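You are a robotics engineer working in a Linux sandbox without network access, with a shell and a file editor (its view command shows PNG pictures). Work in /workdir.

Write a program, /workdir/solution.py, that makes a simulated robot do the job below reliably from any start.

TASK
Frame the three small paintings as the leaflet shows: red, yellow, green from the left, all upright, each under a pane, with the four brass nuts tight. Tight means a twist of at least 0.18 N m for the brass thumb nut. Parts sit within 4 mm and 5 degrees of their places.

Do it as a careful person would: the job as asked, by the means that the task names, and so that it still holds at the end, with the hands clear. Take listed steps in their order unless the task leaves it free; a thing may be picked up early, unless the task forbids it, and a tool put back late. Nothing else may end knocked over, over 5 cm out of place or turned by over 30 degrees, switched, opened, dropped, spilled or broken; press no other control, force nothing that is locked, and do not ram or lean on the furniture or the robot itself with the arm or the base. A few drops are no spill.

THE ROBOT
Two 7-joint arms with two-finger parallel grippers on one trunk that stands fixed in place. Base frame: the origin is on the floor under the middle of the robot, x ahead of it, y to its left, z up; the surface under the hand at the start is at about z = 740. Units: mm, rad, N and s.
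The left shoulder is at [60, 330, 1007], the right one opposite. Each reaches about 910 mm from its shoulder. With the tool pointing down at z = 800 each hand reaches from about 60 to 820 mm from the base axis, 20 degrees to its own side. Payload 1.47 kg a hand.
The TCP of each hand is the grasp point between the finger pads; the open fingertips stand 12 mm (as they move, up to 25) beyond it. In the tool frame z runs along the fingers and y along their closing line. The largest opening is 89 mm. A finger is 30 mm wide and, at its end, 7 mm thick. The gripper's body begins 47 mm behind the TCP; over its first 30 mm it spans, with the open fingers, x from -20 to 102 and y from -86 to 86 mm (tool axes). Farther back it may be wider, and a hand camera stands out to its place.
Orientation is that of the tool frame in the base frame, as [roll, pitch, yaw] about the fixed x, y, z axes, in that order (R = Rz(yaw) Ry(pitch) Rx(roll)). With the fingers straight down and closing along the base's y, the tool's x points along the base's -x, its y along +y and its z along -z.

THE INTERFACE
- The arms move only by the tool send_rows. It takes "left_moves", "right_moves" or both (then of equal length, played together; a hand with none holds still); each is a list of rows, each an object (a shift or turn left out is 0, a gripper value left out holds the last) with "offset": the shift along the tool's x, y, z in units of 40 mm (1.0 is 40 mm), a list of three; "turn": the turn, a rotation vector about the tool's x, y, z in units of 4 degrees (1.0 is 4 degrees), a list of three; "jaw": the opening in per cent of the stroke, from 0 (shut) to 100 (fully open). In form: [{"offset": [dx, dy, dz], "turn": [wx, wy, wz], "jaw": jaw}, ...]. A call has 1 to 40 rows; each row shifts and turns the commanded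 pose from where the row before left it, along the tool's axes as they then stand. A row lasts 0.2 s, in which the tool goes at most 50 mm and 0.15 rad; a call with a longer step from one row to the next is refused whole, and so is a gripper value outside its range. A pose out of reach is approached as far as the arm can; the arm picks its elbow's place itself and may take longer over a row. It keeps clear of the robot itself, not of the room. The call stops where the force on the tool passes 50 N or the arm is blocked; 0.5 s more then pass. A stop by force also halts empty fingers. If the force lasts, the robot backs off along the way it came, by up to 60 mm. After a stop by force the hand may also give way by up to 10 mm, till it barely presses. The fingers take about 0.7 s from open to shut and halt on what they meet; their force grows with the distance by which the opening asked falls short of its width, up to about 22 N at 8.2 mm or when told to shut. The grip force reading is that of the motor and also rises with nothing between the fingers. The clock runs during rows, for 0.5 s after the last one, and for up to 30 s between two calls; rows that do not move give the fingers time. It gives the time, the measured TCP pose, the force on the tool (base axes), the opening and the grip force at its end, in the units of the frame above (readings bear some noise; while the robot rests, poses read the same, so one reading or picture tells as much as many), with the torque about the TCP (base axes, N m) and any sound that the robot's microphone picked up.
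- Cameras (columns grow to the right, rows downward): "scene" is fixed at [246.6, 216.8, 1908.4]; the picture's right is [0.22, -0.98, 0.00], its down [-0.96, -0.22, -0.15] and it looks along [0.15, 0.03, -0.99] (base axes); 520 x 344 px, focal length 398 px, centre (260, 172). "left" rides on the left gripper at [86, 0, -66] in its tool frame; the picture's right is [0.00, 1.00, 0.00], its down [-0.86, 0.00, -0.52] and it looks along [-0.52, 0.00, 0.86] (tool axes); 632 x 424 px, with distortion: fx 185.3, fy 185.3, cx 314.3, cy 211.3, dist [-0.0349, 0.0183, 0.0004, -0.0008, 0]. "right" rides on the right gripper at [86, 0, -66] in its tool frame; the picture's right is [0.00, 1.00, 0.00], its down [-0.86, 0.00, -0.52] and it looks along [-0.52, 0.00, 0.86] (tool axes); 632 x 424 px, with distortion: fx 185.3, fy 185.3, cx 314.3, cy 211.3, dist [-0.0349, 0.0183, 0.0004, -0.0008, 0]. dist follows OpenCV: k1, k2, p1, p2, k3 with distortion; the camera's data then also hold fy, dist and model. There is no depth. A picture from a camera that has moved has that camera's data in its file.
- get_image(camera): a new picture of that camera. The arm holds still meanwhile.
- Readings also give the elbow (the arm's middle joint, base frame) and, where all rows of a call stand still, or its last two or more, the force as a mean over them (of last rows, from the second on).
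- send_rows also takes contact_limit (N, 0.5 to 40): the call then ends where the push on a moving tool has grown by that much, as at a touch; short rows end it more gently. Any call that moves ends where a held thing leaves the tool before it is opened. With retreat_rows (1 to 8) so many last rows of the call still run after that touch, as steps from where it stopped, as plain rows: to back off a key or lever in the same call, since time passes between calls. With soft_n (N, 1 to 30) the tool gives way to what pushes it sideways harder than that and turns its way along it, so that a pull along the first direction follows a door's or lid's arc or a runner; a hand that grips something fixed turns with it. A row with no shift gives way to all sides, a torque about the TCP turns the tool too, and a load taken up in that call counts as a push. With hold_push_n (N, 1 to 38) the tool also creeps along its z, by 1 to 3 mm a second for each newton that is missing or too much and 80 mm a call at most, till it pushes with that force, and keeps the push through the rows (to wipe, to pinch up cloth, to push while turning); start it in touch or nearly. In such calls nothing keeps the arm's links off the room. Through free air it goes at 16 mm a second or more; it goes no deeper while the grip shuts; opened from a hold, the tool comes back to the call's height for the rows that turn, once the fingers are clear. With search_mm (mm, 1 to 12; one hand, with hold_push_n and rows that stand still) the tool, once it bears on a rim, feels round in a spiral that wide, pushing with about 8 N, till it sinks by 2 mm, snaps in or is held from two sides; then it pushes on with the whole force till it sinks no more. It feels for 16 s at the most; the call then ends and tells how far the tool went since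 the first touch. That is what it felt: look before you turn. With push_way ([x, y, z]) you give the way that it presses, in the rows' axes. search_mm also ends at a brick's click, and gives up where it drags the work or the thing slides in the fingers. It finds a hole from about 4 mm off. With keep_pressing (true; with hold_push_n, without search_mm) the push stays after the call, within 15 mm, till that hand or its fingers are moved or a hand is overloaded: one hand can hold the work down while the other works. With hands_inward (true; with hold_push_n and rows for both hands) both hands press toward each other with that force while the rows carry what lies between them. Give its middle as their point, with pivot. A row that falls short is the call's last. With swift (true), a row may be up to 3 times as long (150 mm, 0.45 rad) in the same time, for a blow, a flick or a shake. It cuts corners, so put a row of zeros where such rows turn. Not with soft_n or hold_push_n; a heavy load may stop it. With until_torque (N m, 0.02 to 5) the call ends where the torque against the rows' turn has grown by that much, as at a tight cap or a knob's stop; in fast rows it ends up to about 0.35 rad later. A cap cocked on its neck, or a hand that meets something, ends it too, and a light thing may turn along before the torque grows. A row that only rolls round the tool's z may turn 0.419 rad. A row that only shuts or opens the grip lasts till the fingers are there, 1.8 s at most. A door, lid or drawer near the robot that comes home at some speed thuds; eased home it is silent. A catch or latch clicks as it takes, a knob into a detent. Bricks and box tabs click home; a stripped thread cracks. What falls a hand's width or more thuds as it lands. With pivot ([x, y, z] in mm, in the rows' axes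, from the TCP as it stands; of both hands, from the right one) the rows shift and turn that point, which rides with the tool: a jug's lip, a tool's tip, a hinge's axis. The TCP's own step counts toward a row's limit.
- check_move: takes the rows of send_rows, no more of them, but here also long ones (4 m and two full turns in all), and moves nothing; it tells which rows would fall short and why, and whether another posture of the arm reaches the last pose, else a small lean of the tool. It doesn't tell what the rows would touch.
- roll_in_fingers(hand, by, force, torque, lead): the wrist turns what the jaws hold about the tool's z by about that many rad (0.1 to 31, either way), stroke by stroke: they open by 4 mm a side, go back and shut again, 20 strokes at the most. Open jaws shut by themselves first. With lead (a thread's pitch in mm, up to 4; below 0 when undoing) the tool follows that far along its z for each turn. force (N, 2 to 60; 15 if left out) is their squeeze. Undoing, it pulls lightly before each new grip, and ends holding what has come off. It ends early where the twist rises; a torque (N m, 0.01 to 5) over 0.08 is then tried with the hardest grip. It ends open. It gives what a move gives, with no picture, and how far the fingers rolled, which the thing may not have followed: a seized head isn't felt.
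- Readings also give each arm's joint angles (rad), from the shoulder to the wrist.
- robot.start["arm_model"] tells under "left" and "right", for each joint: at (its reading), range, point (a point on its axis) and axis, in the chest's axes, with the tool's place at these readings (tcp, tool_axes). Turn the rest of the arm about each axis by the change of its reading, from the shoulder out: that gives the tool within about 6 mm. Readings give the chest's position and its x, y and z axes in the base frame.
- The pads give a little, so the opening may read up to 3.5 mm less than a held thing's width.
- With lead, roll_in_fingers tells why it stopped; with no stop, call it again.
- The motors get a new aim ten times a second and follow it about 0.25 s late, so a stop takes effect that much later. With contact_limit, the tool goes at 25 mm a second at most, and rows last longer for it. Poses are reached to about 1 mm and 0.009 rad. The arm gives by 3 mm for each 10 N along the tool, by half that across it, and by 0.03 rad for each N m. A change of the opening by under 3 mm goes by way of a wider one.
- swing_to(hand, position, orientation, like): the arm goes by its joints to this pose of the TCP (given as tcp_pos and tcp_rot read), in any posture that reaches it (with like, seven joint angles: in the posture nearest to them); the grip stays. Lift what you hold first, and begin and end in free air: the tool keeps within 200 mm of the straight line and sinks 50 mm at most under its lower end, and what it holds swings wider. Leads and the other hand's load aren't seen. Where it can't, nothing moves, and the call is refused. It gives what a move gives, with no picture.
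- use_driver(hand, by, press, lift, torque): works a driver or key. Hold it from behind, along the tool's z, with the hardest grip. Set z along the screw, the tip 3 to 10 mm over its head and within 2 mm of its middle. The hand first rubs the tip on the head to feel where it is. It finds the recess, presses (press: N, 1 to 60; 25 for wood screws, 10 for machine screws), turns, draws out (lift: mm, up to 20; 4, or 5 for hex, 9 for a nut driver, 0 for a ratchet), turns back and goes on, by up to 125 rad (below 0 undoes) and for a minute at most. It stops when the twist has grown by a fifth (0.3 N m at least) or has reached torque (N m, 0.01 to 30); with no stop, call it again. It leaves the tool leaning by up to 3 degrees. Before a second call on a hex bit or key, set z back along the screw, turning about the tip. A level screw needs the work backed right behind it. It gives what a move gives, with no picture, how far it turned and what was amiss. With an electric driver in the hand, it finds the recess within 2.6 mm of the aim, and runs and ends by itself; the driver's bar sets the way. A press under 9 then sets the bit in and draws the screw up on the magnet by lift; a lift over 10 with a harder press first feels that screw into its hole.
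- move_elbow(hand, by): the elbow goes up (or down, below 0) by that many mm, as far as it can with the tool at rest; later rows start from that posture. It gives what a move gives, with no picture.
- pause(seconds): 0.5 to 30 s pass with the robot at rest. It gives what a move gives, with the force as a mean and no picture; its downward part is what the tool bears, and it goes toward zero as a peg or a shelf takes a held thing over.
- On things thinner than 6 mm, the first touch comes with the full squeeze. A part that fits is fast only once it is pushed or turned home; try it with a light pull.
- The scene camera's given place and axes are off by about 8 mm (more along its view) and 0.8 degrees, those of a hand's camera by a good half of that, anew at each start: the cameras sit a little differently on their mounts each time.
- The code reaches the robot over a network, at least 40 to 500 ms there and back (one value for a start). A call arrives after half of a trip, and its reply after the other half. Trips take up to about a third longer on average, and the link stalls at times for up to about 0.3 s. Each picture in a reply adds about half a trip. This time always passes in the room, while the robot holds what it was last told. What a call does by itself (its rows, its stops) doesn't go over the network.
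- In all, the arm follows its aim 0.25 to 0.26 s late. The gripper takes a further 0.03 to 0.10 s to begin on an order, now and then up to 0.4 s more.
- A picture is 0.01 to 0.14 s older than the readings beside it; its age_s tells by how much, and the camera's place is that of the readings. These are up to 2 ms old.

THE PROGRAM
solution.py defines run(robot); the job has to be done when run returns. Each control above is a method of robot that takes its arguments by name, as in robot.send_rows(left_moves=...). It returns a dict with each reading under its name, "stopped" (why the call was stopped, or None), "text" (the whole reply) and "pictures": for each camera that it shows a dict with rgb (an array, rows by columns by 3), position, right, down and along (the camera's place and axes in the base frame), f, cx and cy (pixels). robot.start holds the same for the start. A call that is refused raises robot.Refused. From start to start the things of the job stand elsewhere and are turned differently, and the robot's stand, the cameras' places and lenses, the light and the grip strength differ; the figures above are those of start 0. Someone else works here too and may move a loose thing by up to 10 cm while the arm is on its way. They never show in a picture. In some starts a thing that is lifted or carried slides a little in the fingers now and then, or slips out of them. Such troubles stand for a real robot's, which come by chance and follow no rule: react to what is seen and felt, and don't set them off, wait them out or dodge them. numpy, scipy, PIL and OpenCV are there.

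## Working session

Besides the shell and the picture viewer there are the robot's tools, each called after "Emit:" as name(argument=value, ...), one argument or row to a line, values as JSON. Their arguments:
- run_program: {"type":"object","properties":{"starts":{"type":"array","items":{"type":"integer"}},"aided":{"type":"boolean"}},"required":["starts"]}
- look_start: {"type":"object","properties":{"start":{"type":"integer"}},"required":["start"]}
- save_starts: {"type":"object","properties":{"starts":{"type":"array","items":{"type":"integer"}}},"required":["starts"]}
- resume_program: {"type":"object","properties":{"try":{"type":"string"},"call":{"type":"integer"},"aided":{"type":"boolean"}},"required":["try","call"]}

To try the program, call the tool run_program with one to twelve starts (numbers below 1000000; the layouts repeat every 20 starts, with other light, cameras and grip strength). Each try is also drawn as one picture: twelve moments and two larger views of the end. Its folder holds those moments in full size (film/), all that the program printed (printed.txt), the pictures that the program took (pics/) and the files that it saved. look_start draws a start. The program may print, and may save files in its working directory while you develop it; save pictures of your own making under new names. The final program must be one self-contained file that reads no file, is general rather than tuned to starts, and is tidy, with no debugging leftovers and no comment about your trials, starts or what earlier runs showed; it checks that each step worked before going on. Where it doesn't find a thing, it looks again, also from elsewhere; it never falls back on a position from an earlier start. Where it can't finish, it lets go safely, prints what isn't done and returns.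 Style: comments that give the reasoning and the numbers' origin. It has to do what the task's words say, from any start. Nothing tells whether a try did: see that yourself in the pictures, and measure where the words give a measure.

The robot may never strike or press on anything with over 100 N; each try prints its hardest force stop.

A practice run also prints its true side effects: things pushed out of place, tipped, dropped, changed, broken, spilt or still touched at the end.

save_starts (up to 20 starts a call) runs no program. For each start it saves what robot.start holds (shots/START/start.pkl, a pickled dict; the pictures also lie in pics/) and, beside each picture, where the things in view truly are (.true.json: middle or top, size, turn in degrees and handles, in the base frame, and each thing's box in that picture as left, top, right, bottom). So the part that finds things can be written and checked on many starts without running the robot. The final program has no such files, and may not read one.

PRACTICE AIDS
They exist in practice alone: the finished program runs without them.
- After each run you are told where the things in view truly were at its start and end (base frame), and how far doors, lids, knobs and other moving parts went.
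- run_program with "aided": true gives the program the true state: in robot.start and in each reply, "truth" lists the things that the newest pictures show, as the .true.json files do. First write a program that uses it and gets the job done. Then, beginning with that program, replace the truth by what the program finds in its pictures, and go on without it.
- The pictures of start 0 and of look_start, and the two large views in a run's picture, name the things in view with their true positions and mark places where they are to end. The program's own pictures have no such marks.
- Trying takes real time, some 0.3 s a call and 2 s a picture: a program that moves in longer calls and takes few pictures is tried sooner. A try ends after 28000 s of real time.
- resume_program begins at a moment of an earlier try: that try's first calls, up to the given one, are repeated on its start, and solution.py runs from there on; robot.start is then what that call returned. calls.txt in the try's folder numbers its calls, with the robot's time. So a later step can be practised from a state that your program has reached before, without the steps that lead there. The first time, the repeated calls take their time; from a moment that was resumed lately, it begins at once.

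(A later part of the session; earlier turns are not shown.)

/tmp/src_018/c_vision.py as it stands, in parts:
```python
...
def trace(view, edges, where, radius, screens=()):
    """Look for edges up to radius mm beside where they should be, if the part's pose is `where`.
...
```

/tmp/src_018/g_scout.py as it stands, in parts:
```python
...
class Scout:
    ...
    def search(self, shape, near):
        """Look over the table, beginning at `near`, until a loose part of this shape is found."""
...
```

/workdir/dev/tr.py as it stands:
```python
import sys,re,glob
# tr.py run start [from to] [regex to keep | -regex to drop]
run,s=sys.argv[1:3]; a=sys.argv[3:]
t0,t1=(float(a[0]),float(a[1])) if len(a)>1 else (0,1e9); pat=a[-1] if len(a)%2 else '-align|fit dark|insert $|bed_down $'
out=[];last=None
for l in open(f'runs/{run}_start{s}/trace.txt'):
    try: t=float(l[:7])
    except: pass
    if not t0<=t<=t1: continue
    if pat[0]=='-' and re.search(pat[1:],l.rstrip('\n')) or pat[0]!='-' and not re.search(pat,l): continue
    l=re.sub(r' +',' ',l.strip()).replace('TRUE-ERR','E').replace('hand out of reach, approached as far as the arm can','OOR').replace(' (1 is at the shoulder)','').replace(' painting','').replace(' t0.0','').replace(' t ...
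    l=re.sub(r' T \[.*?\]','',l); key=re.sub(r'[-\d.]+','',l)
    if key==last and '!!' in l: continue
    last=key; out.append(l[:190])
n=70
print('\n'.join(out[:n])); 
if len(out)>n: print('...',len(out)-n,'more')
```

```bash
cd /workdir && cat > dev/nuts.py <<'E'
import re,sys,glob
run=sys.argv[1]
for d in sorted(glob.glob(f'runs/{run}_start*')):
    ls=[re.sub(' +',' ',l.strip()) for l in open(d+'/trace.txt')]
    innut=False
    for i,l in enumerate(ls):
        if '=====' in l: innut='===== nut' in l; first=True
        if not innut: continue
        if 'sight ->' in l: s=re.search(r'TRUE-ERR (\[.*?\]).*tilt (\d+)',l); 
        if 'track_frame ->' in l: f=re.search(r'\((\S+) (\S+) (\S+) y.*TRUE-ERR (\[.*?\]) yaw (\S+)',l)
        if 'feel ->' in l and 'part [' in l:
            nxt=ls[i+1] if i+1<len(ls) else ''
            z=float(re.search(r'part \[(.*?)\]',l).group(1).split()[2])-float(f.group(3))
            r=ls[i+2][:90] if 'tighten' in nxt else 'RETRY'
            print(d[14:],l.split()[0],'h %.1f'%z,re.search(r'F \[.*?\]',l).group(0),'Enut',s.group(1),'t',s.group(2),'Efr',f.group(4),f.group(5),re.sub(r'^\S+ roll 25.0','',r)[:45])
E
python dev/nuts.py 018
```

```text
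10 898.2 h 48.5 F [-0.6, -0.3, -0.4] Enut [-0.2 0.1 0.4] t 2 Efr [ 0.1 0.4 -0. ] -0.5  None 20.246 7 [441.6, 81.9, 815.0] 3.056 39.
10 1084.4 h 50.2 F [0.5, 0.3, -0.2] Enut [-0.3 0.2 0.3] t 3 Efr [ 0. 1.2 -0. ] -0.5  None 19.722 7 [449.2, 202.3, 815.4] 2.813 39
10 1281.5 h -0.2 F [1.0, 0.4, 0.4] Enut [-0.3 0.2 0.3] t 3 Efr [ 0. 1.2 -0. ] -0.5 RETRY
10 1320.1 h 48.2 F [0.1, -0.3, -1.5] Enut [-0.9 -0.5 -0.7] t 3 Efr [-0.6 1.4 -0. ] -0.5  None 19.548 7 [706.9, 64.1, 816.0] -2.843 39
10 1515.2 h 0.7 F [-0.3, -0.8, 1.3] Enut [-0.9 -0.5 -0.7] t 3 Efr [-0.6 1.4 -0. ] -0.5 RETRY
10 1562.1 h 47.8 F [-0.2, 0.5, -0.8] Enut [-0.6 -0.9 -0.4] t 3 Efr [-0.5 1.4 -0. ] -0.5  None 19.897 7 [714.6, 184.6, 814.0] -2.768 3
11 1064.8 h 48.9 F [0.1, -0.5, -0.5] Enut [-0.4 -0.3 -0.4] t 2 Efr [0. 0.2 0.2] -0.2  None 20.071 7 [459.9, 134.0, 814.4] 3.044 38
11 1269.4 h 48.4 F [0.5, -0.7, -1.0] Enut [-0.5 -0.7 0.7] t 3 Efr [-0.5 0.4 0.2] -0.2  None 19.548 7 [468.0, 254.1, 813.3] -2.674 4
11 1470.7 h -0.1 F [0.2, -0.6, 0.8] Enut [-0.5 -0.7 0.7] t 3 Efr [-0.5 0.4 0.2] -0.2 RETRY
11 1522.6 h 48.6 F [0.8, 0.4, 0.1] Enut [-0.6 -0.4 0.9] t 4 Efr [-0.1 0.2 0.2] -0.2  None 19.373 7 [725.1, 115.7, 816.6] -2.78 38
11 1724.4 h 0.3 F [-0.1, 0.0, 0.6] Enut [-0.6 -0.4 0.9] t 4 Efr [-0.1 0.2 0.2] -0.2 RETRY
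11 1776.6 h 49.2 F [0.1, 0.1, 0.1] Enut [-0.8 -1.4 -1.3] t 3 Efr [-0.5 -0.2 0.2] 0.0  None 19.722 7 [732.7, 238.1, 814.8] -2.693 3
14 1397.6 h 49.5 F [0.3, -2.9, -3.6] Enut [-0. -0.2 0.1] t 2 Efr [ 0.4 -0.6 -0.2] -0.2  None 19.199 7 [454.1, 258.5, 821.0] -2.62 39
14 1627.6 h 48.7 F [-0.3, -0.1, -0.7] Enut [-0.5 -0.4 0.1] t 4 Efr [ 1.6 -0.2 -0.2] 0.1  None 19.897 7 [571.0, 282.7, 815.1] -3.056 3
14 1836.3 h 49.0 F [-0.2, -0.8, -0.4] Enut [-0.6 0.3 0.3] t 2 Efr [ 0.5 0.8 -0.2] -0.1  None 20.246 7 [507.5, -2.4, 813.6] 3.061 39.
14 2040.1 h 50.6 F [0.0, 0.5, -0.3] Enut [-0.4 -0.3 -0.3] t 3 Efr [-0.6 -0.7 -0.2] -0.3  None 19.897 7 [625.0, 21.0, 815.1] 2.834 39.
17 854.6 h 48.0 F [0.7, 0.0, -1.9] Enut [-0.3 -0.7 -0.1] t 3 Efr [-0.1 0.2 0.2] 0.2  None 19.722 7 [564.7, 278.5, 818.7] -3.067 3
17 1100.8 h 49.4 F [1.1, -0.1, -0.6] Enut [ 0.1 -0.5 0.3] t 2 Efr [-0.3 -0.5 0.2] 0.6  None 20.071 7 [576.9, 159.9, 815.5] -3.06 37
17 1326.9 h 49.0 F [-0.4, 0.1, 0.3] Enut [ 0.3 -0.2 -0.1] t 3 Efr [ 1.7 -0.4 0.2] 0.1  None 19.722 7 [299.9, 250.2, 815.1] 2.909 38
17 1535.5 h 50.1 F [0.9, 0.9, -0.1] Enut [ 0.6 -1.4 -0.6] t 3 Efr [ 1.1 -0.9 0.2] 0.0  None 20.246 7 [312.7, 129.4, 816.1] 3.058 38
18 816.9 h 50.0 F [-0.5, 0.3, 0.6] Enut [-0.9 -0.9 -0. ] t 2 Efr [-0. 0.5 0. ] 0.5  None 19.548 7 [511.9, 261.0, 815.7] -2.58 39
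18 1018.8 h 49.1 F [-1.4, -0.1, -1.3] Enut [ 0.2 -0.2 -0.5] t 3 Efr [-0.2 -0.8 0. ] -0.2  None 20.071 7 [629.9, 261.7, 816.1] -2.906 3
18 1230.6 h 48.8 F [0.1, 0.2, 0.2] Enut [-0.1 0.1 0.8] t 1 Efr [0.3 0.2 0. ] -0.1  None 19.897 7 [509.0, -5.4, 815.6] 3.063 38.
18 1427.6 h 48.6 F [0.1, 0.0, 0.5] Enut [0.6 0.8 0.6] t 3 Efr [-0.2 -0.2 0. ] -0.1  None 19.722 7 [629.9, -4.8, 815.6] 2.812 38.
19 738.1 h 46.1 F [0.9, -0.3, 0.2] Enut [-2.2 -2.4 -2.1] t 2 Efr [-0.7 0.8 0.1] -0.3 RETRY
19 747.0 h 46.4 F [0.8, -0.1, -0.7] Enut [-2.2 -2.4 -2.1] t 2 Efr [-0.7 0.8 0.1] -0.3 RETRY
19 761.0 h 46.0 F [-0.6, -0.7, 0.5] Enut [-3.5 -3.8 -4.2] t 2 Efr [-0.6 0.5 0.1] -0.3 RETRY
19 766.1 h 45.8 F [-0.6, 1.5, -0.8] Enut [-3.5 -3.8 -4.2] t 2 Efr [-0.6 0.5 0.1] -0.3 RETRY
19 774.4 h 45.7 F [1.3, -0.6, -0.1] Enut [-3.5 -3.8 -4.2] t 2 Efr [-0.6 0.5 0.1] -0.3 RETRY
19 794.1 h 45.4 F [0.5, -0.3, 0.0] Enut [-2.9 -4.5 -4.4] t 3 Efr [-0.2 0.3 0.1] -0.2 RETRY
19 801.3 h 45.5 F [0.2, 0.5, -0.6] Enut [-2.9 -4.5 -4.4] t 3 Efr [-0.2 0.3 0.1] -0.2 RETRY
19 808.5 h 45.4 F [0.4, 0.4, 0.8] Enut [-2.9 -4.5 -4.4] t 3 Efr [-0.2 0.3 0.1] -0.2 RETRY
19 819.0 h 45.4 F [-0.2, 0.0, 0.9] Enut [-3.2 -4.5 -5. ] t 2 Efr [-0.4 0.5 0.1] -0.3 RETRY
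19 822.5 h 45.6 F [0.4, -0.3, -0.4] Enut [-3.2 -4.5 -5. ] t 2 Efr [-0.4 0.5 0.1] -0.3 RETRY
19 825.4 h 45.3 F [-0.3, -0.6, -1.0] Enut [-3.2 -4.5 -5. ] t 2 Efr [-0.4 0.5 0.1] -0.3 RETRY
19 830.5 h 45.3 F [0.0, -0.2, 0.6] Enut [-3.2 -4.5 -5. ] t 2 Efr [-0.4 0.5 0.1] -0.3 RETRY
19 839.8 h -5.2 F [0.6, 0.4, -0.4] Enut [-3.2 -4.5 -5. ] t 2 Efr [-0.4 0.5 0.1] -0.3 RETRY
19 875.7 h 49.4 F [0.6, 0.1, 0.6] Enut [-0.9 -0.3 0. ] t 3 Efr [-0.6 0.4 0.1] -0.3  None 20.071 7 [579.5, 280.1, 815.2] -3.058 3
19 1087.0 h 48.2 F [0.9, 0.1, -2.4] Enut [0. 0.2 0.4] t 6 Efr [0.1 0.6 0.1] -0.1  None 19.722 7 [550.3, 16.5, 815.7] 3.037 39.
19 1283.8 h 48.5 F [1.7, -0.9, -1.2] Enut [-0. -0.3 -0.2] t 8 Efr [ 0.2 -0.1 0.1] -0.1  None 19.548 7 [667.9, 3.3, 815.5] 2.798 39.5
19 1492.8 h 49.0 F [0.5, -0.5, -0.6] Enut [-1.2 -1.5 -1.3] t 7 Efr [0.9 0.2 0.1] -0.1  None 19.897 7 [699.0, 266.2, 817.4] -2.927 3
3 898.9 h 49.2 F [-0.1, 0.3, 0.5] Enut [ 0.8 -0.9 -0.9] t 5 Efr [0.5 1. 0. ] -0.0  None 19.897 7 [422.2, 136.7, 816.7] 3.063 39
3 1100.6 h 48.1 F [-0.1, 0.6, -0.4] Enut [ 0.2 -0.1 -0.7] t 5 Efr [0.5 0.8 0. ] -0.5  None 20.071 7 [454.8, 20.9, 815.0] 3.065 38.
3 1330.7 h 0.5 F [-0.9, -0.2, -0.3] Enut [ 0.2 -0.1 -0.7] t 5 Efr [0.5 0.8 0. ] -0.5 RETRY
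3 1379.8 h 48.2 F [1.7, 0.0, -1.5] Enut [-0.3 0.4 -0.4] t 1 Efr [-0.3 1.5 0. ] -0.4  None 19.722 7 [677.9, 208.4, 814.0] -2.768 3
3 1717.4 h 0.7 F [-0.2, -0.1, -0.3] Enut [-0.3 0.4 -0.4] t 1 Efr [-0.3 1.5 0. ] -0.4 RETRY
3 1790.8 h 48.3 F [0.1, -0.2, 0.4] Enut [-0.9 0.1 -0.2] t 3 Efr [-0.9 0.8 0. ] 0.2  the grip shut on nothing 4.014 2 [713.0, 97.
5 713.2 h 48.4 F [-0.1, 0.9, -0.6] Enut [ 0.6 -0.7 0. ] t 3 Efr [-0.4 -0.5 0.1] 0.4  None 20.071 7 [415.4, 142.6, 814.7] 3.058 37
5 917.3 h 48.7 F [0.3, 0.8, 0.2] Enut [-0.2 -0.9 -0.2] t 1 Efr [0.6 0.6 0.1] -0.1  None 19.548 7 [477.2, 244.4, 813.0] -2.588 3
5 1110.5 h 49.8 F [0.1, 0.9, -0.5] Enut [-0.3 -0.7 0.1] t 4 Efr [ 0.6 -0.5 0.1] -0.1  the grip shut on nothing 4.014 2 [646.6, -0.
5 1225.0 h 49.4 F [0.3, -0.3, 0.6] Enut [ 0.4 -1.6 -0.3] t 2 Efr [ 0.4 -0.5 0.1] 0.8  None 19.722 7 [641.3, 4.0, 815.0] 2.82 39.3 
6 849.0 h 48.7 F [-0.6, 0.8, -0.5] Enut [ 0.8 -0.7 0.2] t 3 Efr [0.1 0.8 0.1] 0.2  None 19.722 7 [407.7, 43.5, 816.2] 2.819 40.
6 1066.4 h 47.8 F [0.5, -0.6, -0.2] Enut [-0.1 -0.7 0.1] t 2 Efr [0.5 0.3 0.1] 0.5  None 19.199 7 [416.5, 163.1, 814.5] -2.574 3
6 1265.9 h -0.1 F [0.2, 0.0, -0.7] Enut [-0.1 -0.7 0.1] t 2 Efr [0.5 0.3 0.1] 0.5 RETRY
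6 1318.9 h 48.5 F [0.9, -0.6, -1.6] Enut [-0.1 -0.6 -0. ] t 3 Efr [ 0.3 -0.6 0.1] 0.1  None 19.548 7 [675.0, 26.5, 815.6] -2.747 37
6 1545.9 h 0.0 F [-0.3, -0.3, -0.1] Enut [-0.1 -0.6 -0. ] t 3 Efr [ 0.3 -0.6 0.1] 0.1 RETRY
6 1596.0 h 48.6 F [0.4, -0.5, -0.9] Enut [-0.8 -0.8 0. ] t 2 Efr [-0.1 -0.6 0.1] 0.2  None 19.373 7 [682.7, 144.7, 814.8] -2.676 3
9 644.5 h 48.8 F [0.3, 0.4, 0.1] Enut [-0.7 -1.1 -1.4] t 6 Efr [0.4 1.1 0.1] -0.0  None 19.373 7 [483.2, 320.1, 817.3] -2.695 3
9 841.1 h 48.2 F [0.6, 0.6, -2.3] Enut [-0.3 0.1 -0.3] t 3 Efr [ 0.3 -0.6 0.1] 0.5  None 20.071 7 [601.5, 316.8, 816.5] -3.033 3
9 1032.9 h 46.6 F [-0.2, 0.1, 0.1] Enut [-3.6 -0. -3.7] t 6 Efr [-0.3 0.7 0.1] 0.6 RETRY
9 1037.7 h 46.7 F [-0.1, -0.5, -0.2] Enut [-3.6 -0. -3.7] t 6 Efr [-0.3 0.7 0.1] 0.6 RETRY
9 1047.2 h 46.3 F [-0.1, -0.5, 0.6] Enut [-4.3 -2.7 -3.9] t 1 Efr [-0.6 0.5 0.1] 0.5 RETRY
9 1052.0 h 46.2 F [-0.2, 0.7, -0.8] Enut [-4.3 -2.7 -3.9] t 1 Efr [-0.6 0.5 0.1] 0.5 RETRY
9 1058.6 h 46.2 F [0.5, -0.8, 0.6] Enut [-4.3 -2.7 -3.9] t 1 Efr [-0.6 0.5 0.1] 0.5 RETRY
9 1075.8 h 46.1 F [1.3, -0.1, -0.1] Enut [-3.4 -2.1 -3.9] t 1 Efr [-0.5 0.8 0.1] 0.6 RETRY
9 1080.5 h 45.9 F [-0.6, -0.1, 0.7] Enut [-3.4 -2.1 -3.9] t 1 Efr [-0.5 0.8 0.1] 0.6 RETRY
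9 1085.3 h 45.8 F [-0.3, -0.6, 0.0] Enut [-3.4 -2.1 -3.9] t 1 Efr [-0.5 0.8 0.1] 0.6 RETRY
9 1100.9 h 45.7 F [0.7, 0.5, 1.5] Enut [-4. -2.4 -4.6] t 2 Efr [-0.7 0.8 0.1] 0.5 RETRY
9 1105.8 h 45.7 F [0.0, 0.1, 0.7] Enut [-4. -2.4 -4.6] t 2 Efr [-0.7 0.8 0.1] 0.5 RETRY
9 1109.6 h 45.6 F [0.4, -0.6, 0.6] Enut [-4. -2.4 -4.6] t 2 Efr [-0.7 0.8 0.1] 0.5 RETRY
9 1115.5 h 45.3 F [-0.2, 0.1, 0.0] Enut [-4. -2.4 -4.6] t 2 Efr [-0.7 0.8 0.1] 0.5 RETRY
9 1126.4 h -4.8 F [0.4, 0.0, 0.1] Enut [-4. -2.4 -4.6] t 2 Efr [-0.7 0.8 0.1] 0.5 RETRY
9 1160.8 h 47.1 F [1.1, 0.4, 2.1] Enut [-2.6 -1.8 -2.6] t 3 Efr [-0.6 0.8 0.1] 0.5 RETRY
9 1165.3 h 46.9 F [-0.1, -0.1, -0.6] Enut [-2.6 -1.8 -2.6] t 3 Efr [-0.6 0.8 0.1] 0.5 RETRY
9 1175.8 h 46.4 F [0.5, 0.5, -0.2] Enut [-2.6 -1.9 -3.1] t 2 Efr [-0.7 0.7 0.1] 0.5 RETRY
9 1179.6 h 46.5 F [-1.4, 0.4, 0.7] Enut [-2.6 -1.9 -3.1] t 2 Efr [-0.7 0.7 0.1] 0.5 RETRY
9 1184.2 h 46.5 F [-0.1, -0.7, -0.3] Enut [-2.6 -1.9 -3.1] t 2 Efr [-0.7 0.7 0.1] 0.5 RETRY
9 1204.5 h 46.8 F [-0.3, 0.2, 0.6] Enut [-2.3 -1.7 -2.6] t 1 Efr [-0.5 0.6 0.1] 0.5 RETRY
9 1213.3 h 46.9 F [-0.1, 0.4, -0.2] Enut [-2.3 -1.7 -2.6] t 1 Efr [-0.5 0.6 0.1] 0.5 RETRY
9 1219.0 h 46.9 F [-1.0, 1.4, 0.8] Enut [-2.3 -1.7 -2.6] t 1 Efr [-0.5 0.6 0.1] 0.5 RETRY
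9 1229.3 h 46.9 F [0.1, 0.7, 0.2] Enut [-2.6 -2.2 -3. ] t 2 Efr [-0.5 0.6 0.1] 0.5 RETRY
9 1236.1 h 46.9 F [0.3, -0.5, -0.4] Enut [-2.6 -2.2 -3. ] t 2 Efr [-0.5 0.6 0.1] 0.5 RETRY
9 1241.0 h 46.9 F [-0.3, 0.0, -0.1] Enut [-2.6 -2.2 -3. ] t 2 Efr [-0.5 0.6 0.1] 0.5 RETRY
9 1244.8 h 47.2 F [0.3, 0.2, 0.2] Enut [-2.6 -2.2 -3. ] t 2 Efr [-0.5 0.6 0.1] 0.5 RETRY
9 1256.1 h -2.9 F [0.2, -0.8, 0.5] Enut [-2.6 -2.2 -3. ] t 2 Efr [-0.5 0.6 0.1] 0.5 RETRY
9 1291.0 h 48.2 F [-0.6, 0.0, -0.6] Enut [ 0.6 0.1 -0.2] t 1 Efr [-0.2 0.6 0.1] 0.6  None 20.246 7 [474.6, 54.2, 815.4] -3.068 37
9 1510.6 h 49.4 F [-0.6, -1.3, 0.7] Enut [ 0.2 -1.2 -0.6] t 3 Efr [0. 1.2 0.1] 0.9  None 16.755 7 [594.4, 51.6, 821.7] -2.925 39
```

```bash
cd /workdir && python dev/tr.py 018 9 1000 1050 '-fit dark'; echo; python dev/tr.py 018 9 1125 1162 '-fit dark'; echo; python dev/tr.py 018 19 700 762 '-fit dark'; echo; python dev/tr.py 018 3 1760 2000 '-fit dark|align|untw'
```

```text
1000.7 measure # [66, 67] (368.9 -188.0 745.9 y-2.7 t5.3) sup 0.64 n 59 E [-0.5 0.7 -0.1] yaw 0.0
1000.7 pick left cost 0.0 grip (0.0 0.0 29.0 y180.0) goal (479.2 51.9 782.0 y29.5) seat j [0.902, 0.717, 0.302, 1.456, -0.232, 1.002, 1.257]
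1007.5 fit brass # [68] sup 0.74 n 34 moved [-0.09 -0.25 -0.14] [ 0. -0.1 0.03]
1010.9 align 3.4s miss 1.20 [ 0.87 0.69 -0.22] [ 0.04 -0.09 -0.01]
1012.5 feel -> left 0.4 of 12.8 tips 748.2 part F [0.2, -0.6, 0.3]
1013.8 jaw -> 0: w 25.8 f 21 tips 747.8 F [0.0, 0.5, 0.9]
1015.0 insert
1018.7 held # 69 sup 0.81 n 26 moved [-2.98 0.54 3.2 ] [-0.48 2.22 0.01]
1018.7 fit brass # [69] sup 0.73 n 11 moved [-0.67 -0.74 0. ] [ 0. -0. -0.39] 0/11 0/0 14/14 0/51 0/0
1018.7 track_frame -> False (540.3 184.4 740.1 y-90.5) E [ 1.3 -0.6 0.1] yaw 0.5
1018.7 locate_frame left
1023.3 fit ivory # [70, 71] sup 0.70 n 88 moved [-1.79 -2.52 0. ] [0. 0. 0.17]
1023.3 fit brass # [70, 71] sup 0.53 n 123 moved [0.45 0.87 0. ] [ 0. 0. -0.1] 102/126 44/64 48/67 68/150 101/172
1023.3 track_frame -> True (538.7 185.7 740.1 y-90.4) E [-0.3 0.7 0.1] yaw 0.6
1023.3 sight -> (524.8 240.9 858.3 y-0.6 t2.8) E [-3.6 -0. -3.7] yaw 0.0 tilt 6 elbow [143.4, 313.1, 1293.5]
1030.8 align 2.1s miss 1.05 [-0.27 0.04 -0.93] [ 0.22 0.18 -0.32]
1032.9 feel -> left 1.6 of 7.9 tips 793.1 part [477.7 54.3 786.7] F [-0.2, 0.1, 0.1] stop
1035.8 align 2.0s miss 0.28 [-0.04 -0.07 0.06] [-0.07 -0.22 -0.31]
1037.7 feel -> left 1.8 of 7.0 tips 793.2 part [478.3 52.9 786.8] F [-0.1, -0.5, -0.2] stop
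1041.0 held # 72 sup 0.85 n 28 moved [-0.64 -0.13 0.12] [-0.13 -1.49 0.02]
1041.0 fit brass # [72] sup 1.00 n 15 moved [ 0.22 -0.28 0. ] [ 0. -0. -0.07] 10/10 0/0 26/27 44/51 0/0
1041.0 track_frame -> True (538.4 185.5 740.1 y-90.5) E [-0.6 0.5 0.1] yaw 0.5
1041.0 sight -> (437.5 29.3 810.1 y29.5 t1.3) E [-4.3 -2.7 -3.9] yaw 0.0 tilt 1 elbow [159.5, 265.2, 1279.3]
1045.3 align 1.0s miss 0.59 [-0.03 0.12 -0.55] [ 0.09 0.01 -0.26]
1047.2 feel -> left 1.3 of 7.5 tips 793.3 part [478.6 52.8 786.4] F [-0.1, -0.5, 0.6] stop

1126.4 feel -> left 2.9 of 16.0 tips 742.5 part [409.1 41.7 735.3] F [0.4, 0.0, 0.1] stop
1127.5 jaw -> 38: w 37.4 f 0 tips 743.1 F [0.9, 0.4, -0.2]
1127.5 fill ===== nut [133. -60. 42.]
1127.5 inspect left nut (312.0 -186.0 743.0 y0.0)
1135.7 measure # [77, 78] (311.9 -182.9 743.5 y2.7 t24.9) sup 0.53 n 49 E [-0. 0.9 -0.1] yaw 0.0 tilt 23
1135.7 pick left cost 0.0 grip (0.0 0.0 29.0 y180.0) goal (477.1 53.3 782.0 y29.5) seat j [0.939, 0.644, 0.349, 1.59, -0.258, 0.951, 1.379]
1142.8 fit brass # [79] sup 0.78 n 36 moved [ 0.53 -0.83 -0.06] [-0.01 0.09 0.01]
1145.1 align 2.3s miss 1.46 [ 0.23 -0.01 -1.18] [-0.17 -0.18 -0.1 ]
1146.7 feel -> left 0.1 of 13.7 tips 741.4 part F [0.4, -0.9, 0.0]
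1147.8 jaw -> 0: w 25.9 f 21 tips 740.6 F [-0.8, 0.0, 0.2]
1149.0 insert
1153.1 held # 80 sup 0.82 n 27 moved [-3.92 0.37 3.01] [-0.31 -3.64 -0.01]
1153.1 fit brass # [80] sup 0.93 n 14 moved [-0.01 0.16 -0. ] [-0. 0. 0.06] 9/9 0/0 24/24 31/49 0/0
1153.1 track_frame -> True (538.4 185.8 740.1 y-90.5) E [-0.6 0.8 0.1] yaw 0.5
1153.1 sight -> (434.1 25.9 806.4 y29.4 t3.6) E [-2.6 -1.8 -2.6] yaw 0.0 tilt 3 elbow [153.8, 262.3, 1280.3]
1159.2 align 2.0s miss 0.62 [-0.32 0.41 0.35] [0.05 0.2 0.12]
1160.8 feel -> left 2.1 of 6.6 tips 793.0 part [477.7 53.6 787.2] F [1.1, 0.4, 2.1]

700.0 feel -> left 6.3 of 25.0 tips 782.1 part F [-0.3, 0.7, 1.1] stop
700.0 touch -> 42.0
700.0 sits -> True
700.0 fill ===== nut [-133. -60. 42.]
700.0 inspect left nut (342.0 -218.0 743.0 y0.0)
709.8 measure # [66, 67] (339.3 -227.5 740.4 y6.5 t2.3) sup 0.70 n 64 E [-0.4 -0.4 0.4] yaw 0.0
709.8 pick left cost 0.0 grip (0.0 0.0 29.0 y180.0) goal (577.3 280.1 782.1 y54.2) seat j [1.124, 0.75, 0.089, 1.368, -0.068, 1.026, 1.225]
716.2 fit brass # [68] sup 0.70 n 32 moved [-0.07 0.17 -0.06] [-0. -0.11 -0.04]
718.6 align 2.4s miss 0.52 [ 0.18 -0.04 0.36] [0.13 0.07 0.3 ]
720.2 feel -> left 0.6 of 12.1 tips 744.7 part F [0.2, 0.3, -0.5]
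721.3 jaw -> 0: w 25.6 f 26 tips 743.9 F [-1.4, 0.6, -0.7]
722.5 insert
727.6 held # 69 sup 0.82 n 27 moved [-2.35 -0.24 4.02] [-0.18 -0.04 0.03]
727.6 fit brass # [69] sup 0.63 n 27 moved [-0.09 -0.28 -0. ] [-0. 0. -0.46] 49/53 15/32 0/0 25/26 34/54
727.6 track_frame -> True (623.3 141.8 740.1 y-96.3) E [-0.7 0.8 0.1] yaw -0.3
727.6 sight -> (548.8 242.6 805.9 y54.5 t0.3) E [-2.2 -2.4 -2.1] yaw 0.0 tilt 2 elbow [178.8, 283.2, 1277.4]
736.1 align 4.2s miss 0.75 [-0.4 -0.1 0.26] [ 0.02 -0.4 0.09]
738.1 feel -> left 1.1 of 6.7 tips 794.4 part [577.4 280.2 786.2] F [0.9, -0.3, 0.2] stop
745.2 align 6.3s miss 0.86 [0.27 0.65 0.46] [ 0.02 -0.4 0.09]
747.0 feel -> left 1.4 of 6.5 tips 794.7 part [579. 280.4 786.5] F [0.8, -0.1, -0.7] stop
750.4 held # 70 sup 0.88 n 28 moved [-2.52 0.11 0.67] [ 0.18 -1.08 0. ]
750.4 fit brass # [70] sup 0.63 n 27 moved [0.34 0.12 0. ] [ 0. 0. -0.07] 50/53 15/32 0/0 26/26 52/59
750.4 track_frame -> True (623.4 141.5 740.1 y-96.3) E [-0.6 0.5 0.1] yaw -0.3
750.4 sight -> (549.4 243.1 809.8 y53.8 t1.1) E [-3.5 -3.8 -4.2] yaw 0.0 tilt 2 elbow [176.9, 283.5, 1274.3]
759.0 align 5.2s miss 0.91 [ 0.25 -0.53 -0.67] [-0.33 0.12 0.02]
761.0 feel -> left 1.0 of 7.7 tips 794.7 part [578.6 280.6 786.1] F [-0.6, -0.7, 0.5] stop

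1767.0 fit brass # [112] sup 0.83 n 38 moved [ 0.15 -0.09 -0.15] [-0.09 -0.06 -0.01]
1771.7 feel -> left 6.0 of 12.5 tips 748.8 part F [-0.3, 0.7, 1.1] stop
1773.0 jaw -> 0: w 25.6 f 28 tips 748.9 F [0.9, -0.3, 1.8]
1774.3 insert
1780.4 held # 113 sup 0.73 n 24 moved [ 0.22 -0.06 0.3 ] [-0.47 2.26 0. ]
1780.4 fit brass # [113] sup 0.59 n 60 moved [ 0.49 -0.36 0. ] [-0. -0. 0.61] 47/49 15/32 0/0 49/61 23/23
1780.4 track_frame -> True (566.1 114.8 740.0 y-163.8) E [-0.9 0.8 0. ] yaw 0.2
1780.4 sight -> (680.3 58.3 809.8 y105.6 t2.0) E [-0.9 0.1 -0.2] yaw 0.0 tilt 3 elbow [289.1, 214.3, 1157.1]
1790.8 feel -> left 3.4 of 7.3 tips 797.8 part [711.2 94. 788.3] F [0.1, -0.2, 0.4] stop
1790.8 tighten
1790.8 roll 25.0 the grip shut on nothing 4.014 2 [713.0, 97.2, 826.7] 0.25 0.2 []
1817.3 feel -> left 11.9 of 19.0 tips 801.3 part F [0.6, -0.5, -0.2] stop
1817.3 touch -> 61.3
1823.8 feel -> left -0.6 of 13.0 tips 791.0 part F [-0.3, 0.1, -0.1]
1826.1 roll 25.0 None 19.897 7 [711.8, 95.2, 814.4] -2.847 39.1 []
1888.9 roll 25.0 the twist at the wrist rose to the torque asked for 14.608 7 [711.5, 94.4, 812.2] -0.976 38.0 []
1964.0 feel -> left 6.2 of 19.0 tips 796.1 part F [-0.3, 0.3, -0.1] stop
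1964.0 touch -> 56.0
1964.0 reach_for_stud ===== again [133. -60. 42.]
1964.0 locate_frame left
1971.4 fit ivory # [114, 115] sup 0.91 n 103 moved [-1.24 -0.27 0. ] [-0. -0. 0.31]
1971.4 fit brass # [114, 115] sup 0.54 n 198 moved [0.5 0.68 0. ] [0. 0. 0.21] 103/113 48/64 34/64 188/188 130/172
1971.4 track_frame -> True (567.0 114.6 740.0 y-163.3) E [-0. 0.6 0. ] yaw -0.3
1982.9 feel -> left -0.3 of 12.3 tips 786.2 part F [0.0, 0.1, -0.6]
1982.9 tighten
1982.9 roll 25.0 the twist at the wrist rose to the torque asked for 0.017 2 [422.9, 133.8, 811.0] 0.764 38.1 []
```

```bash
cd /workdir && python dev/tr.py 018 8 'TROUBLE|=====|!!|roll|touch|search|NOT F'; echo; python dev/tr.py 018 12 'TROUBLE|=====|!!|roll|touch|search|NOT F'
```

```text
51.5 touch -> 23.8
71.1 fill ===== red [-82. 0. 14.]
139.9 touch -> 19.1
139.9 fill ===== yellow [ 0. 0. 14.]
182.1 touch -> 19.3
182.1 fill ===== green [82. 0. 14.]
204.0 !! left stopped in row 6 (left hand): the held thing left the tool; the commanded pose is now the measured one [] [0.323, 0.265, 0.202, 2.128, -0.08, 0.745, 0.106] (489.9 84.0 833.4 y1
204.0 TROUBLE the green slipped out of the left hand
204.0 fill ===== green [82. 0. 14.]
245.5 touch -> 19.3
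245.5 fill ===== pane [-82. 0. 20.]
276.7 !! left stopped in row 4 (left hand): the held thing left the tool; the commanded pose is now the measured one [] [-0.019, 0.534, 0.251, 1.848, -0.18, 0.773, -0.997] (610.8 214.1 797.7
276.7 TROUBLE the pane slipped out of the left hand
276.7 fill ===== pane [82. 0. 20.]
325.9 touch -> 23.4
325.9 fill ===== pane [ 0. 0. 20.]
373.3 touch -> 23.2
373.3 fill ===== pane [-82. 0. 20.]
395.0 TROUBLE the fingers met something beside the pane
395.0 fill ===== pane [-82. 0. 20.]
412.8 TROUBLE the fingers met something beside the pane
412.8 fill ===== pane [-82. 0. 20.]
425.7 touch -> 23.9
425.7 fill ===== window mount [ 0. 0. 24.]
452.4 !! left stopped in row 5 (left hand): the held thing left the tool; the commanded pose is now the measured one [] [0.122, 0.138, -0.326, 2.3, 0.07, 0.705, 0.892] (500.8 419.9 835.3 y-1
452.4 TROUBLE the window mount slipped out of the left hand
452.4 fill ===== window mount [ 0. 0. 24.]
502.7 touch -> 31.1
546.0 touch -> 31.2
592.0 touch -> 31.1
642.9 touch -> 31.2
685.8 touch -> 31.0
685.8 TROUBLE the window mount does not go into its place
685.8 fill ===== window mount [ 0. 0. 24.]
729.0 touch -> 31.0
772.5 touch -> 31.0
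817.8 touch -> 31.0
856.0 touch -> 31.3
893.2 touch -> 31.3
893.2 TROUBLE the window mount does not go into its place
893.2 fill ===== window mount [ 0. 0. 24.]
if self.reply['clock'] > LIMIT or STATE['troubles'] > TROUBLES: raise KeyboardInterrupt('dev limit')

54.9 touch -> 23.6
77.7 fill ===== red [-82. 0. 14.]
154.5 touch -> 19.3
154.5 fill ===== yellow [ 0. 0. 14.]
178.5 !! left stopped in row 11 (left hand): the held thing left the tool; the commanded pose is now the measured one [] [0.295, 0.236, -0.058, 2.171, 0.016, 0.733, 0.337] (529.1 217.1 830.4
178.5 TROUBLE the yellow slipped out of the left hand
178.5 fill ===== green [82. 0. 14.]
242.9 !! left stopped in row 3 (left hand): the force on the tool passed its limit at 53 N (the readings are from after the stop); the commanded pose is now the measured one [] [0.347, 0.469
363.4 TROUBLE the green does not go into its place
373.2 fill ===== green [82. 0. 14.]
398.4 !! left stopped in row 7 (left hand): the held thing left the tool; the commanded pose is now the measured one [] [0.33, 0.312, 0.03, 2.046, -0.014, 0.784, 0.48] (540.6 151.0 835.0 y-1
398.4 TROUBLE the green slipped out of the left hand
398.4 fill ===== yellow [ 0. 0. 14.]
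407.7 inspect -> NOT FOUND
407.7 search yellow
415.7 inspect -> NOT FOUND
502.2 inspect -> NOT FOUND
511.7 inspect -> NOT FOUND
519.0 inspect -> NOT FOUND
519.0 TROUBLE no yellow is to be found
519.0 search yellow
535.8 inspect -> NOT FOUND
633.9 inspect -> NOT FOUND
644.1 inspect -> NOT FOUND
644.1 TROUBLE no yellow is to be found
644.1 search yellow
660.6 inspect -> NOT FOUND
748.6 inspect -> NOT FOUND
755.8 inspect -> NOT FOUND
755.8 TROUBLE no yellow is to be found
755.8 search yellow
770.8 inspect -> NOT FOUND
870.1 inspect -> NOT FOUND
879.3 inspect -> NOT FOUND
879.3 TROUBLE no yellow is to be found
879.3 search yellow
self.search(shape, room.frame)
File "solution.py", line 1440, in search
if self.reply['clock'] > LIMIT or STATE['troubles'] > TROUBLES: raise KeyboardInterrupt('dev limit')
```

```bash
cd /workdir && python dev/tr.py 018 8 245 278 '-fit dark|untw'; echo;  python dev/tr.py 018 8 373 426 '-fit dark|untw'; echo; python dev/tr.py 018 12 154 250 '-fit dark|untw'
```

```text
245.5 feel -> left 5.8 of 14.0 tips 759.5 part F [-0.8, 0.4, 0.7] stop
245.5 touch -> 19.3
245.5 fill ===== pane [-82. 0. 20.]
245.5 inspect left pane (624.0 0.0 747.0 y89.2)
253.4 measure # [28, 29] (621.9 2.9 753.9 y92.3 t0.3) sup 0.93 n 125 E [-0.1 -0.1 -0.1] yaw 0.3
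253.4 pick left cost 0.0 grip (0.0 0.0 22.8 y90.0) goal (612.1 213.6 760.1 y14.1) seat j [0.571, 0.784, 0.08, 1.29, -0.063, 1.07, 0.644]
256.6 fit teal # [30] sup 0.97 n 65 moved [ 0.28 -0.17 -0.25] [ 0.25 0.04 -0.03]
261.0 align 4.4s miss 1.03 [-0.21 -0.29 -0.65] [-0.22 0.02 -0.14]
262.6 feel -> left 0.3 of 6.9 tips 756.6 part F [0.1, 0.3, 0.5]
263.6 jaw -> 57: w 56.8 f 0 tips 754.7 F [0.0, -0.7, 0.5]
265.7 align 2.1s miss 0.68 [-0.03 0.3 -0.45] [0.07 0.08 0.15]
267.2 jaw -> 0: w 51.9 f 28 tips 753.8 F [0.6, -0.2, -0.3]
268.4 insert
272.8 held # 31 sup 0.95 n 41 moved [-0.57 -0.18 0. ] [-0.32 -0.03 0.05]
272.8 track_frame -> True (532.6 194.2 740.1 y-165.9) E [-0.4 0.2 0.1] yaw 0.1
272.8 sight -> (599.1 254.9 807.1 y14.1 t0.4) E [ 0.2 -0.1 -0.9] yaw 0.1 elbow [228.8, 335.0, 1255.3]
276.7 !! left stopped in row 4 (left hand): the held thing left the tool; the commanded pose is now the measured one [] [-0.019, 0.534, 0.251, 1.848, -0.18, 0.773, -0.997] (610.8 214.1 797.7
276.7 TROUBLE the pane slipped out of the left hand
276.7 fill ===== pane [82. 0. 20.]
276.7 inspect right pane (630.0 -88.0 747.0 y89.2)

373.3 feel -> left 6.9 of 14.0 tips 763.3 part F [-0.2, 0.4, -0.2] stop
373.3 touch -> 23.2
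373.3 fill ===== pane [-82. 0. 20.]
373.3 inspect left pane (611.0 214.5 748.0 y14.3)
384.7 measure # [40, 41] (616.8 215.4 762.9 y15.4 t5.8) sup 0.72 n 86 E [-0.4 -0.6 0.9] yaw 0.4 tilt 5
384.7 pick left cost 9.0 grip (0.0 0.0 22.8 y90.0) goal (612.5 214.0 760.1 y14.4) seat j [-0.021, 0.588, 0.18, 1.63, -0.126, 0.934, -1.121]
388.8 fit teal # [42] sup 0.77 n 53 moved [ 0.37 0.87 -0.62] [ 0.1 -0.19 -0.18]
392.1 align 3.3s miss 1.31 [ 0.76 -0.67 -0.31] [ 0.22 -0.21 0.09]
394.0 feel -> left 3.0 of 6.6 tips 763.8 part F [-0.3, 0.5, 0.4] stop
395.0 TROUBLE the fingers met something beside the pane
395.0 fill ===== pane [-82. 0. 20.]
395.0 inspect left pane (617.0 216.4 762.3 y15.2 t6.0)
401.4 measure # [43, 44] (616.7 214.7 762.9 y15.4 t6.8) sup 0.85 n 75 E [-0.5 -1.4 0.8] yaw 0.4 tilt 5
401.4 pick left cost 16.1 grip (0.0 -20.0 22.8 y90.0) goal (612.5 214.0 760.1 y14.4) seat j [-0.023, 0.572, 0.178, 1.607, -0.119, 0.976, -1.114]
408.0 fit teal # [45] sup 0.74 n 52 moved [ 0.63 1.74 -0.72] [-1.42 0.11 -0.35]
410.2 align 2.2s miss 0.91 [ 0.64 0.34 -0.17] [-0.3 -0.21 0.08]
411.8 feel -> left 4.4 of 6.4 tips 763.9 part F [-1.0, 1.1, 0.8] stop
412.8 TROUBLE the fingers met something beside the pane
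412.8 fill ===== pane [-82. 0. 20.]
412.8 inspect left pane (616.9 216.5 762.2 y14.9 t6.6)
419.0 measure # [46, 47] (616.8 214.7 763.1 y15.2 t6.1) sup 0.86 n 85 E [-0.4 -1.4 1. ] yaw 0.2 tilt 5
419.0 bed_down
424.1 align 1.0s miss 1.79 [ 0.72 0.4 -1.59] [0.09 0. 0. ]
425.7 feel -> left 5.3 of 14.0 tips 764.0 part F [-0.2, 0.7, 1.1] stop
425.7 touch -> 23.9
425.7 fill ===== window mount [ 0. 0. 24.]
425.7 inspect left window mount (531.0 449.0 753.0 y-1.2)

154.5 feel -> left 6.4 of 14.0 tips 759.3 part F [-1.8, -0.1, 0.2] stop
154.5 touch -> 19.3
154.5 fill ===== yellow [ 0. 0. 14.]
154.5 inspect left yellow (534.0 -160.0 751.0 y-90.8)
161.8 measure # [17, 18] (535.0 -161.7 753.8 y-90.1 t0.6) sup 1.00 n 144 E [ 0. 0.3 -0.2] yaw -0.1
161.8 pick left cost 0.0 grip (0.0 0.0 24.8 y-90.0) goal (573.1 233.7 754.0 y-83.7) seat j [0.846, 1.019, 0.08, 0.866, -0.07, 1.26, 0.897]
165.6 fit print # [19] sup 1.00 n 72 moved [0.15 0.15 0.11] [ 0.12 -0.09 0.02]
168.2 align 2.6s miss 0.62 [-0.15 0.23 0.07] [-0.02 0.17 0.25]
170.0 feel -> left -0.3 of 6.1 tips 757.7 part F [-0.1, -0.3, 0.7]
171.1 jaw -> 57: w 56.9 f 0 tips 756.3 F [0.3, 0.5, 0.5]
171.1 align 0.0s miss 0.76 [-0.3 0.17 -0.13] [-0.02 0.17 0.25]
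172.8 jaw -> 0: w 52.0 f 28 tips 755.4 F [0.2, 0.2, 0.0]
174.1 insert
178.5 !! left stopped in row 11 (left hand): the held thing left the tool; the commanded pose is now the measured one [] [0.295, 0.236, -0.058, 2.171, 0.016, 0.733, 0.337] (529.1 217.1 830.4
178.5 TROUBLE the yellow slipped out of the left hand
178.5 fill ===== green [82. 0. 14.]
178.5 inspect left green (537.0 11.0 751.0 y-90.0)
183.8 measure # [20, 21] (535.1 12.2 754.0 y-90.0 t0.5) sup 1.00 n 144 E [ 0.1 0.2 -0. ] yaw 0.0
183.8 pick left cost 0.0 grip (0.0 0.0 24.8 y-90.0) goal (582.1 152.2 754.0 y-83.7) seat j [0.613, 0.539, 0.094, 1.682, -0.059, 0.923, 0.731]
187.4 fit print # [22] sup 1.00 n 72 moved [ 0.14 0.35 -0.1 ] [ 0.1 0.01 -0. ]
190.1 align 2.7s miss 0.64 [ 0.09 0.57 -0.15] [-0.05 -0.12 0.11]
191.8 feel -> left -0.5 of 6.4 tips 757.9 part F [0.2, 0.3, 0.0]
192.9 jaw -> 57: w 57.6 f 0 tips 755.9 F [0.0, -0.2, 0.9]
194.1 align 1.2s miss 1.09 [-0.39 0.79 0.35] [ 0.12 0.05 -0. ]
195.7 jaw -> 0: w 52.0 f 28 tips 755.0 F [-0.3, -0.2, 0.4]
197.0 insert
200.6 held # 23 sup 1.00 n 45 moved [-0.37 0.26 -0.23] [-0.74 -0.47 0.22]
200.6 track_frame -> True (573.1 234.1 740.0 y-83.8) E [0.1 0.1 0. ] yaw 0.2
200.6 sight -> (537.3 146.6 811.5 y-83.7 t1.2) E [ 0.3 -0.3 0.5] yaw 0.3 tilt 1 elbow [190.3, 279.9, 1269.9]
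213.3 align 9.2s miss 3.42 [ 2.17 0.06 -2.56] [-0.09 -0.07 -0.03]
214.7 feel -> left 6.8 of 6.7 tips 769.4 part [584.1 152.6 768.7] F [-0.2, 0.3, 1.0] stop
224.6 align 9.0s miss 3.27 [ 1.65 0.2 -2.67] [-0.03 0.1 -0.15]
225.7 feel -> left 7.0 of 6.8 tips 769.6 part [583.5 152.5 768.9] F [0.0, 0.5, 1.3] stop
229.4 held # 24 sup 1.00 n 44 moved [-0.11 0.05 -0.44] [ 0.8 -2.87 -0.24]
229.4 track_frame -> True (572.9 233.9 740.0 y-83.8) E [-0.1 -0.1 0. ] yaw 0.2
229.4 sight -> (537.7 147.1 812.2 y-83.4 t2.9) E [-0.2 0.1 0.2] yaw -0.4 tilt 3 elbow [189.7, 280.8, 1272.3]
241.6 align 8.8s miss 4.20 [ 0.73 0.94 -3.8 ] [-0.05 0.27 -0.12]
242.9 !! left stopped in row 3 (left hand): the force on the tool passed its limit at 53 N (the readings are from after the stop); the commanded pose is now the measured one [] [0.347, 0.469
242.9 feel -> left 7.4 of 7.3 tips 769.8 part [583.5 152.8 770.1] F [-1.6, 0.2, 3.1] stop
```

```bash
cd /workdir && cat runs/018_start8/calls.txt | head -5; ls runs/018_start8 runs/018_start8/film; grep -h "slipped out" runs/01[5-8]_start*/trace.txt | wc -l; grep -H "left the tool" runs/01[4-8]_start*/trace.txt | sed -E 's/ +/ /g; s/the commanded.*\] \(/(/; s/runs.//; s/.trace.txt//' | cut -c1-170
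```

```text
1 1.5 s swing_to
2 7.1 s send_rows
3 9.1 s swing_to
4 12.5 s send_rows
5 12.6 s get_image
runs/018_start8:
calls.txt
film
film.png
log.pkl
pics
printed.txt
solution.py
trace.txt

runs/018_start8/film:
00_0s.png
01_38s.png
02_64s.png
03_122s.png
04_173s.png
05_215s.png
06_298s.png
07_368s.png
08_507s.png
09_696s.png
10_773s.png
11_896s.png
20
014_start18: 115.5 !! left stopped in row 5 (left hand): the held thing left the tool; (538.3 -28.5 834.9 y-179.8 t0.3)
016_start18: 577.0 !! left stopped in row 4 (left hand): the held thing left the tool; (525.8 83.2 835.1 y179.7 t0.4)
016_start18: 704.2 !! left stopped in row 2 (left hand): the held thing left the tool; (570.0 80.0 818.4 y179.2 t0.4)
016_start18: 792.5 !! left stopped in row 3 (left hand): the held thing left the tool; (523.5 84.1 833.2 y179.6 t0.6)
016_start18: 993.8 !! left stopped in row 6 (left hand): the held thing left the tool; (542.4 237.9 836.3 y-151.8 t0.4)
017_start1: 392.1 !! right stopped in row 7 (right hand): the held thing left the tool; (618.2 -73.6 835.2 y179.6 t0.4)
017_start1: 666.1 !! left stopped in row 1 (left hand): the held thing left the tool; (542.7 403.7 786.1 y89.6 t0.3)
017_start18:1213.2 !! left stopped in row 9 (left hand): the held thing left the tool; (588.7 253.4 838.0 y122.3 t0.5)
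017_start2: 372.7 !! left stopped in row 4 (left hand): the held thing left the tool; (447.1 138.5 797.1 y-111.1 t0.5)
018_start12: 178.5 !! left stopped in row 11 (left hand): the held thing left the tool; (529.1 217.1 830.4 y-173.7 t0.2)
018_start12: 398.4 !! left stopped in row 7 (left hand): the held thing left the tool; (540.6 151.0 835.0 y-173.5 t0.1)
018_start18: 501.4 !! left stopped in row 14 (left hand): the held thing left the tool; (542.0 87.1 837.2 y178.4 t0.4)
018_start18: 625.2 !! right stopped in row 7 (right hand): the held thing left the tool; (399.7 -333.0 857.7 y-91.6 t6.3)
018_start8: 204.0 !! left stopped in row 6 (left hand): the held thing left the tool; (489.9 84.0 833.4 y153.0 t0.5)
018_start8: 276.7 !! left stopped in row 4 (left hand): the held thing left the tool; (610.8 214.1 797.7 y104.3 t0.4)
018_start8: 452.4 !! left stopped in row 5 (left hand): the held thing left the tool; (500.8 419.9 835.3 y-114.4 t0.4)
```

```bash
cd /workdir && for r in 017 018; do for d in runs/${r}_start*; do echo "$d $(tail -1 $d/trace.txt) calls $(wc -l < $d/calls.txt) pics $(ls $d/pics/*.png | wc -l) $(stat -c %y $d/trace.txt | cut -c12-19) $(stat -c %y $d/solution.py | cut -c12-19)"; done; done; nproc; free -g; df -h /workdir | tail -1
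```

```text
runs/017_start0 1005.9 END real 2065 s calls 500 pics 90 22:45:43 22:11:13
runs/017_start1 1306.0 END real 2577 s calls 701 pics 117 22:53:35 22:10:35
runs/017_start10  792.2 END real 2596 s calls 431 pics 82 22:53:54 22:10:36
runs/017_start11 1108.8 END real 2317 s calls 526 pics 171 22:49:54 22:11:12
runs/017_start13 1075.3 END real 2028 s calls 500 pics 93 22:44:59 22:11:09
runs/017_start15 1293.3 END real 2297 s calls 617 pics 104 22:49:30 22:11:10
runs/017_start16 1076.0 END real 2028 s calls 471 pics 91 22:44:24 22:10:34
runs/017_start18 1227.2 END real 2094 s calls 646 pics 157 22:45:08 22:10:11
runs/017_start2 1031.9 END real 2065 s calls 513 pics 90 22:44:39 22:10:11
runs/017_start3 2048.7 END real 3210 s calls 911 pics 271 23:03:44 22:10:11
runs/017_start4 1044.3 END real 2100 s calls 444 pics 89 22:45:14 22:10:11
runs/017_start7  928.4 END real 1899 s calls 446 pics 87 22:42:14 22:10:33
runs/018_start10 1916.2 END real 3152 s calls 756 pics 113 00:43:44 23:51:08
runs/018_start11 2109.2 END real 3334 s calls 828 pics 118 00:45:23 23:49:46
runs/018_start12  888.1 END real 1157 s calls 548 pics 130 00:09:38 23:50:17
runs/018_start14 2364.4 END real 3973 s calls 1060 pics 184 00:57:30 23:51:12
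runs/018_start17 1976.8 END real 3374 s calls 669 pics 88 00:46:03 23:49:45
runs/018_start18 1739.3 END real 2920 s calls 690 pics 93 00:38:29 23:49:45
runs/018_start19 1859.6 END real 3271 s calls 756 pics 101 00:45:46 23:51:10
runs/018_start3 2118.5 END real 3513 s calls 851 pics 124 00:48:55 23:50:18
runs/018_start5 1815.2 END real 3185 s calls 709 pics 153 00:43:28 23:50:18
runs/018_start6 1921.4 END real 3072 s calls 728 pics 101 00:41:01 23:49:46
runs/018_start8  896.4 END real 1111 s calls 680 pics 93 00:09:48 23:51:12
runs/018_start9 2221.9 END real 4348 s calls 841 pics 109 01:02:48 23:50:17
2
               total        used        free      shared  buff/cache   available
Mem:               3           0           3           0           0           3
Swap:              0           0           0
/dev/vda        252G  3.3G   78G   5% /
```

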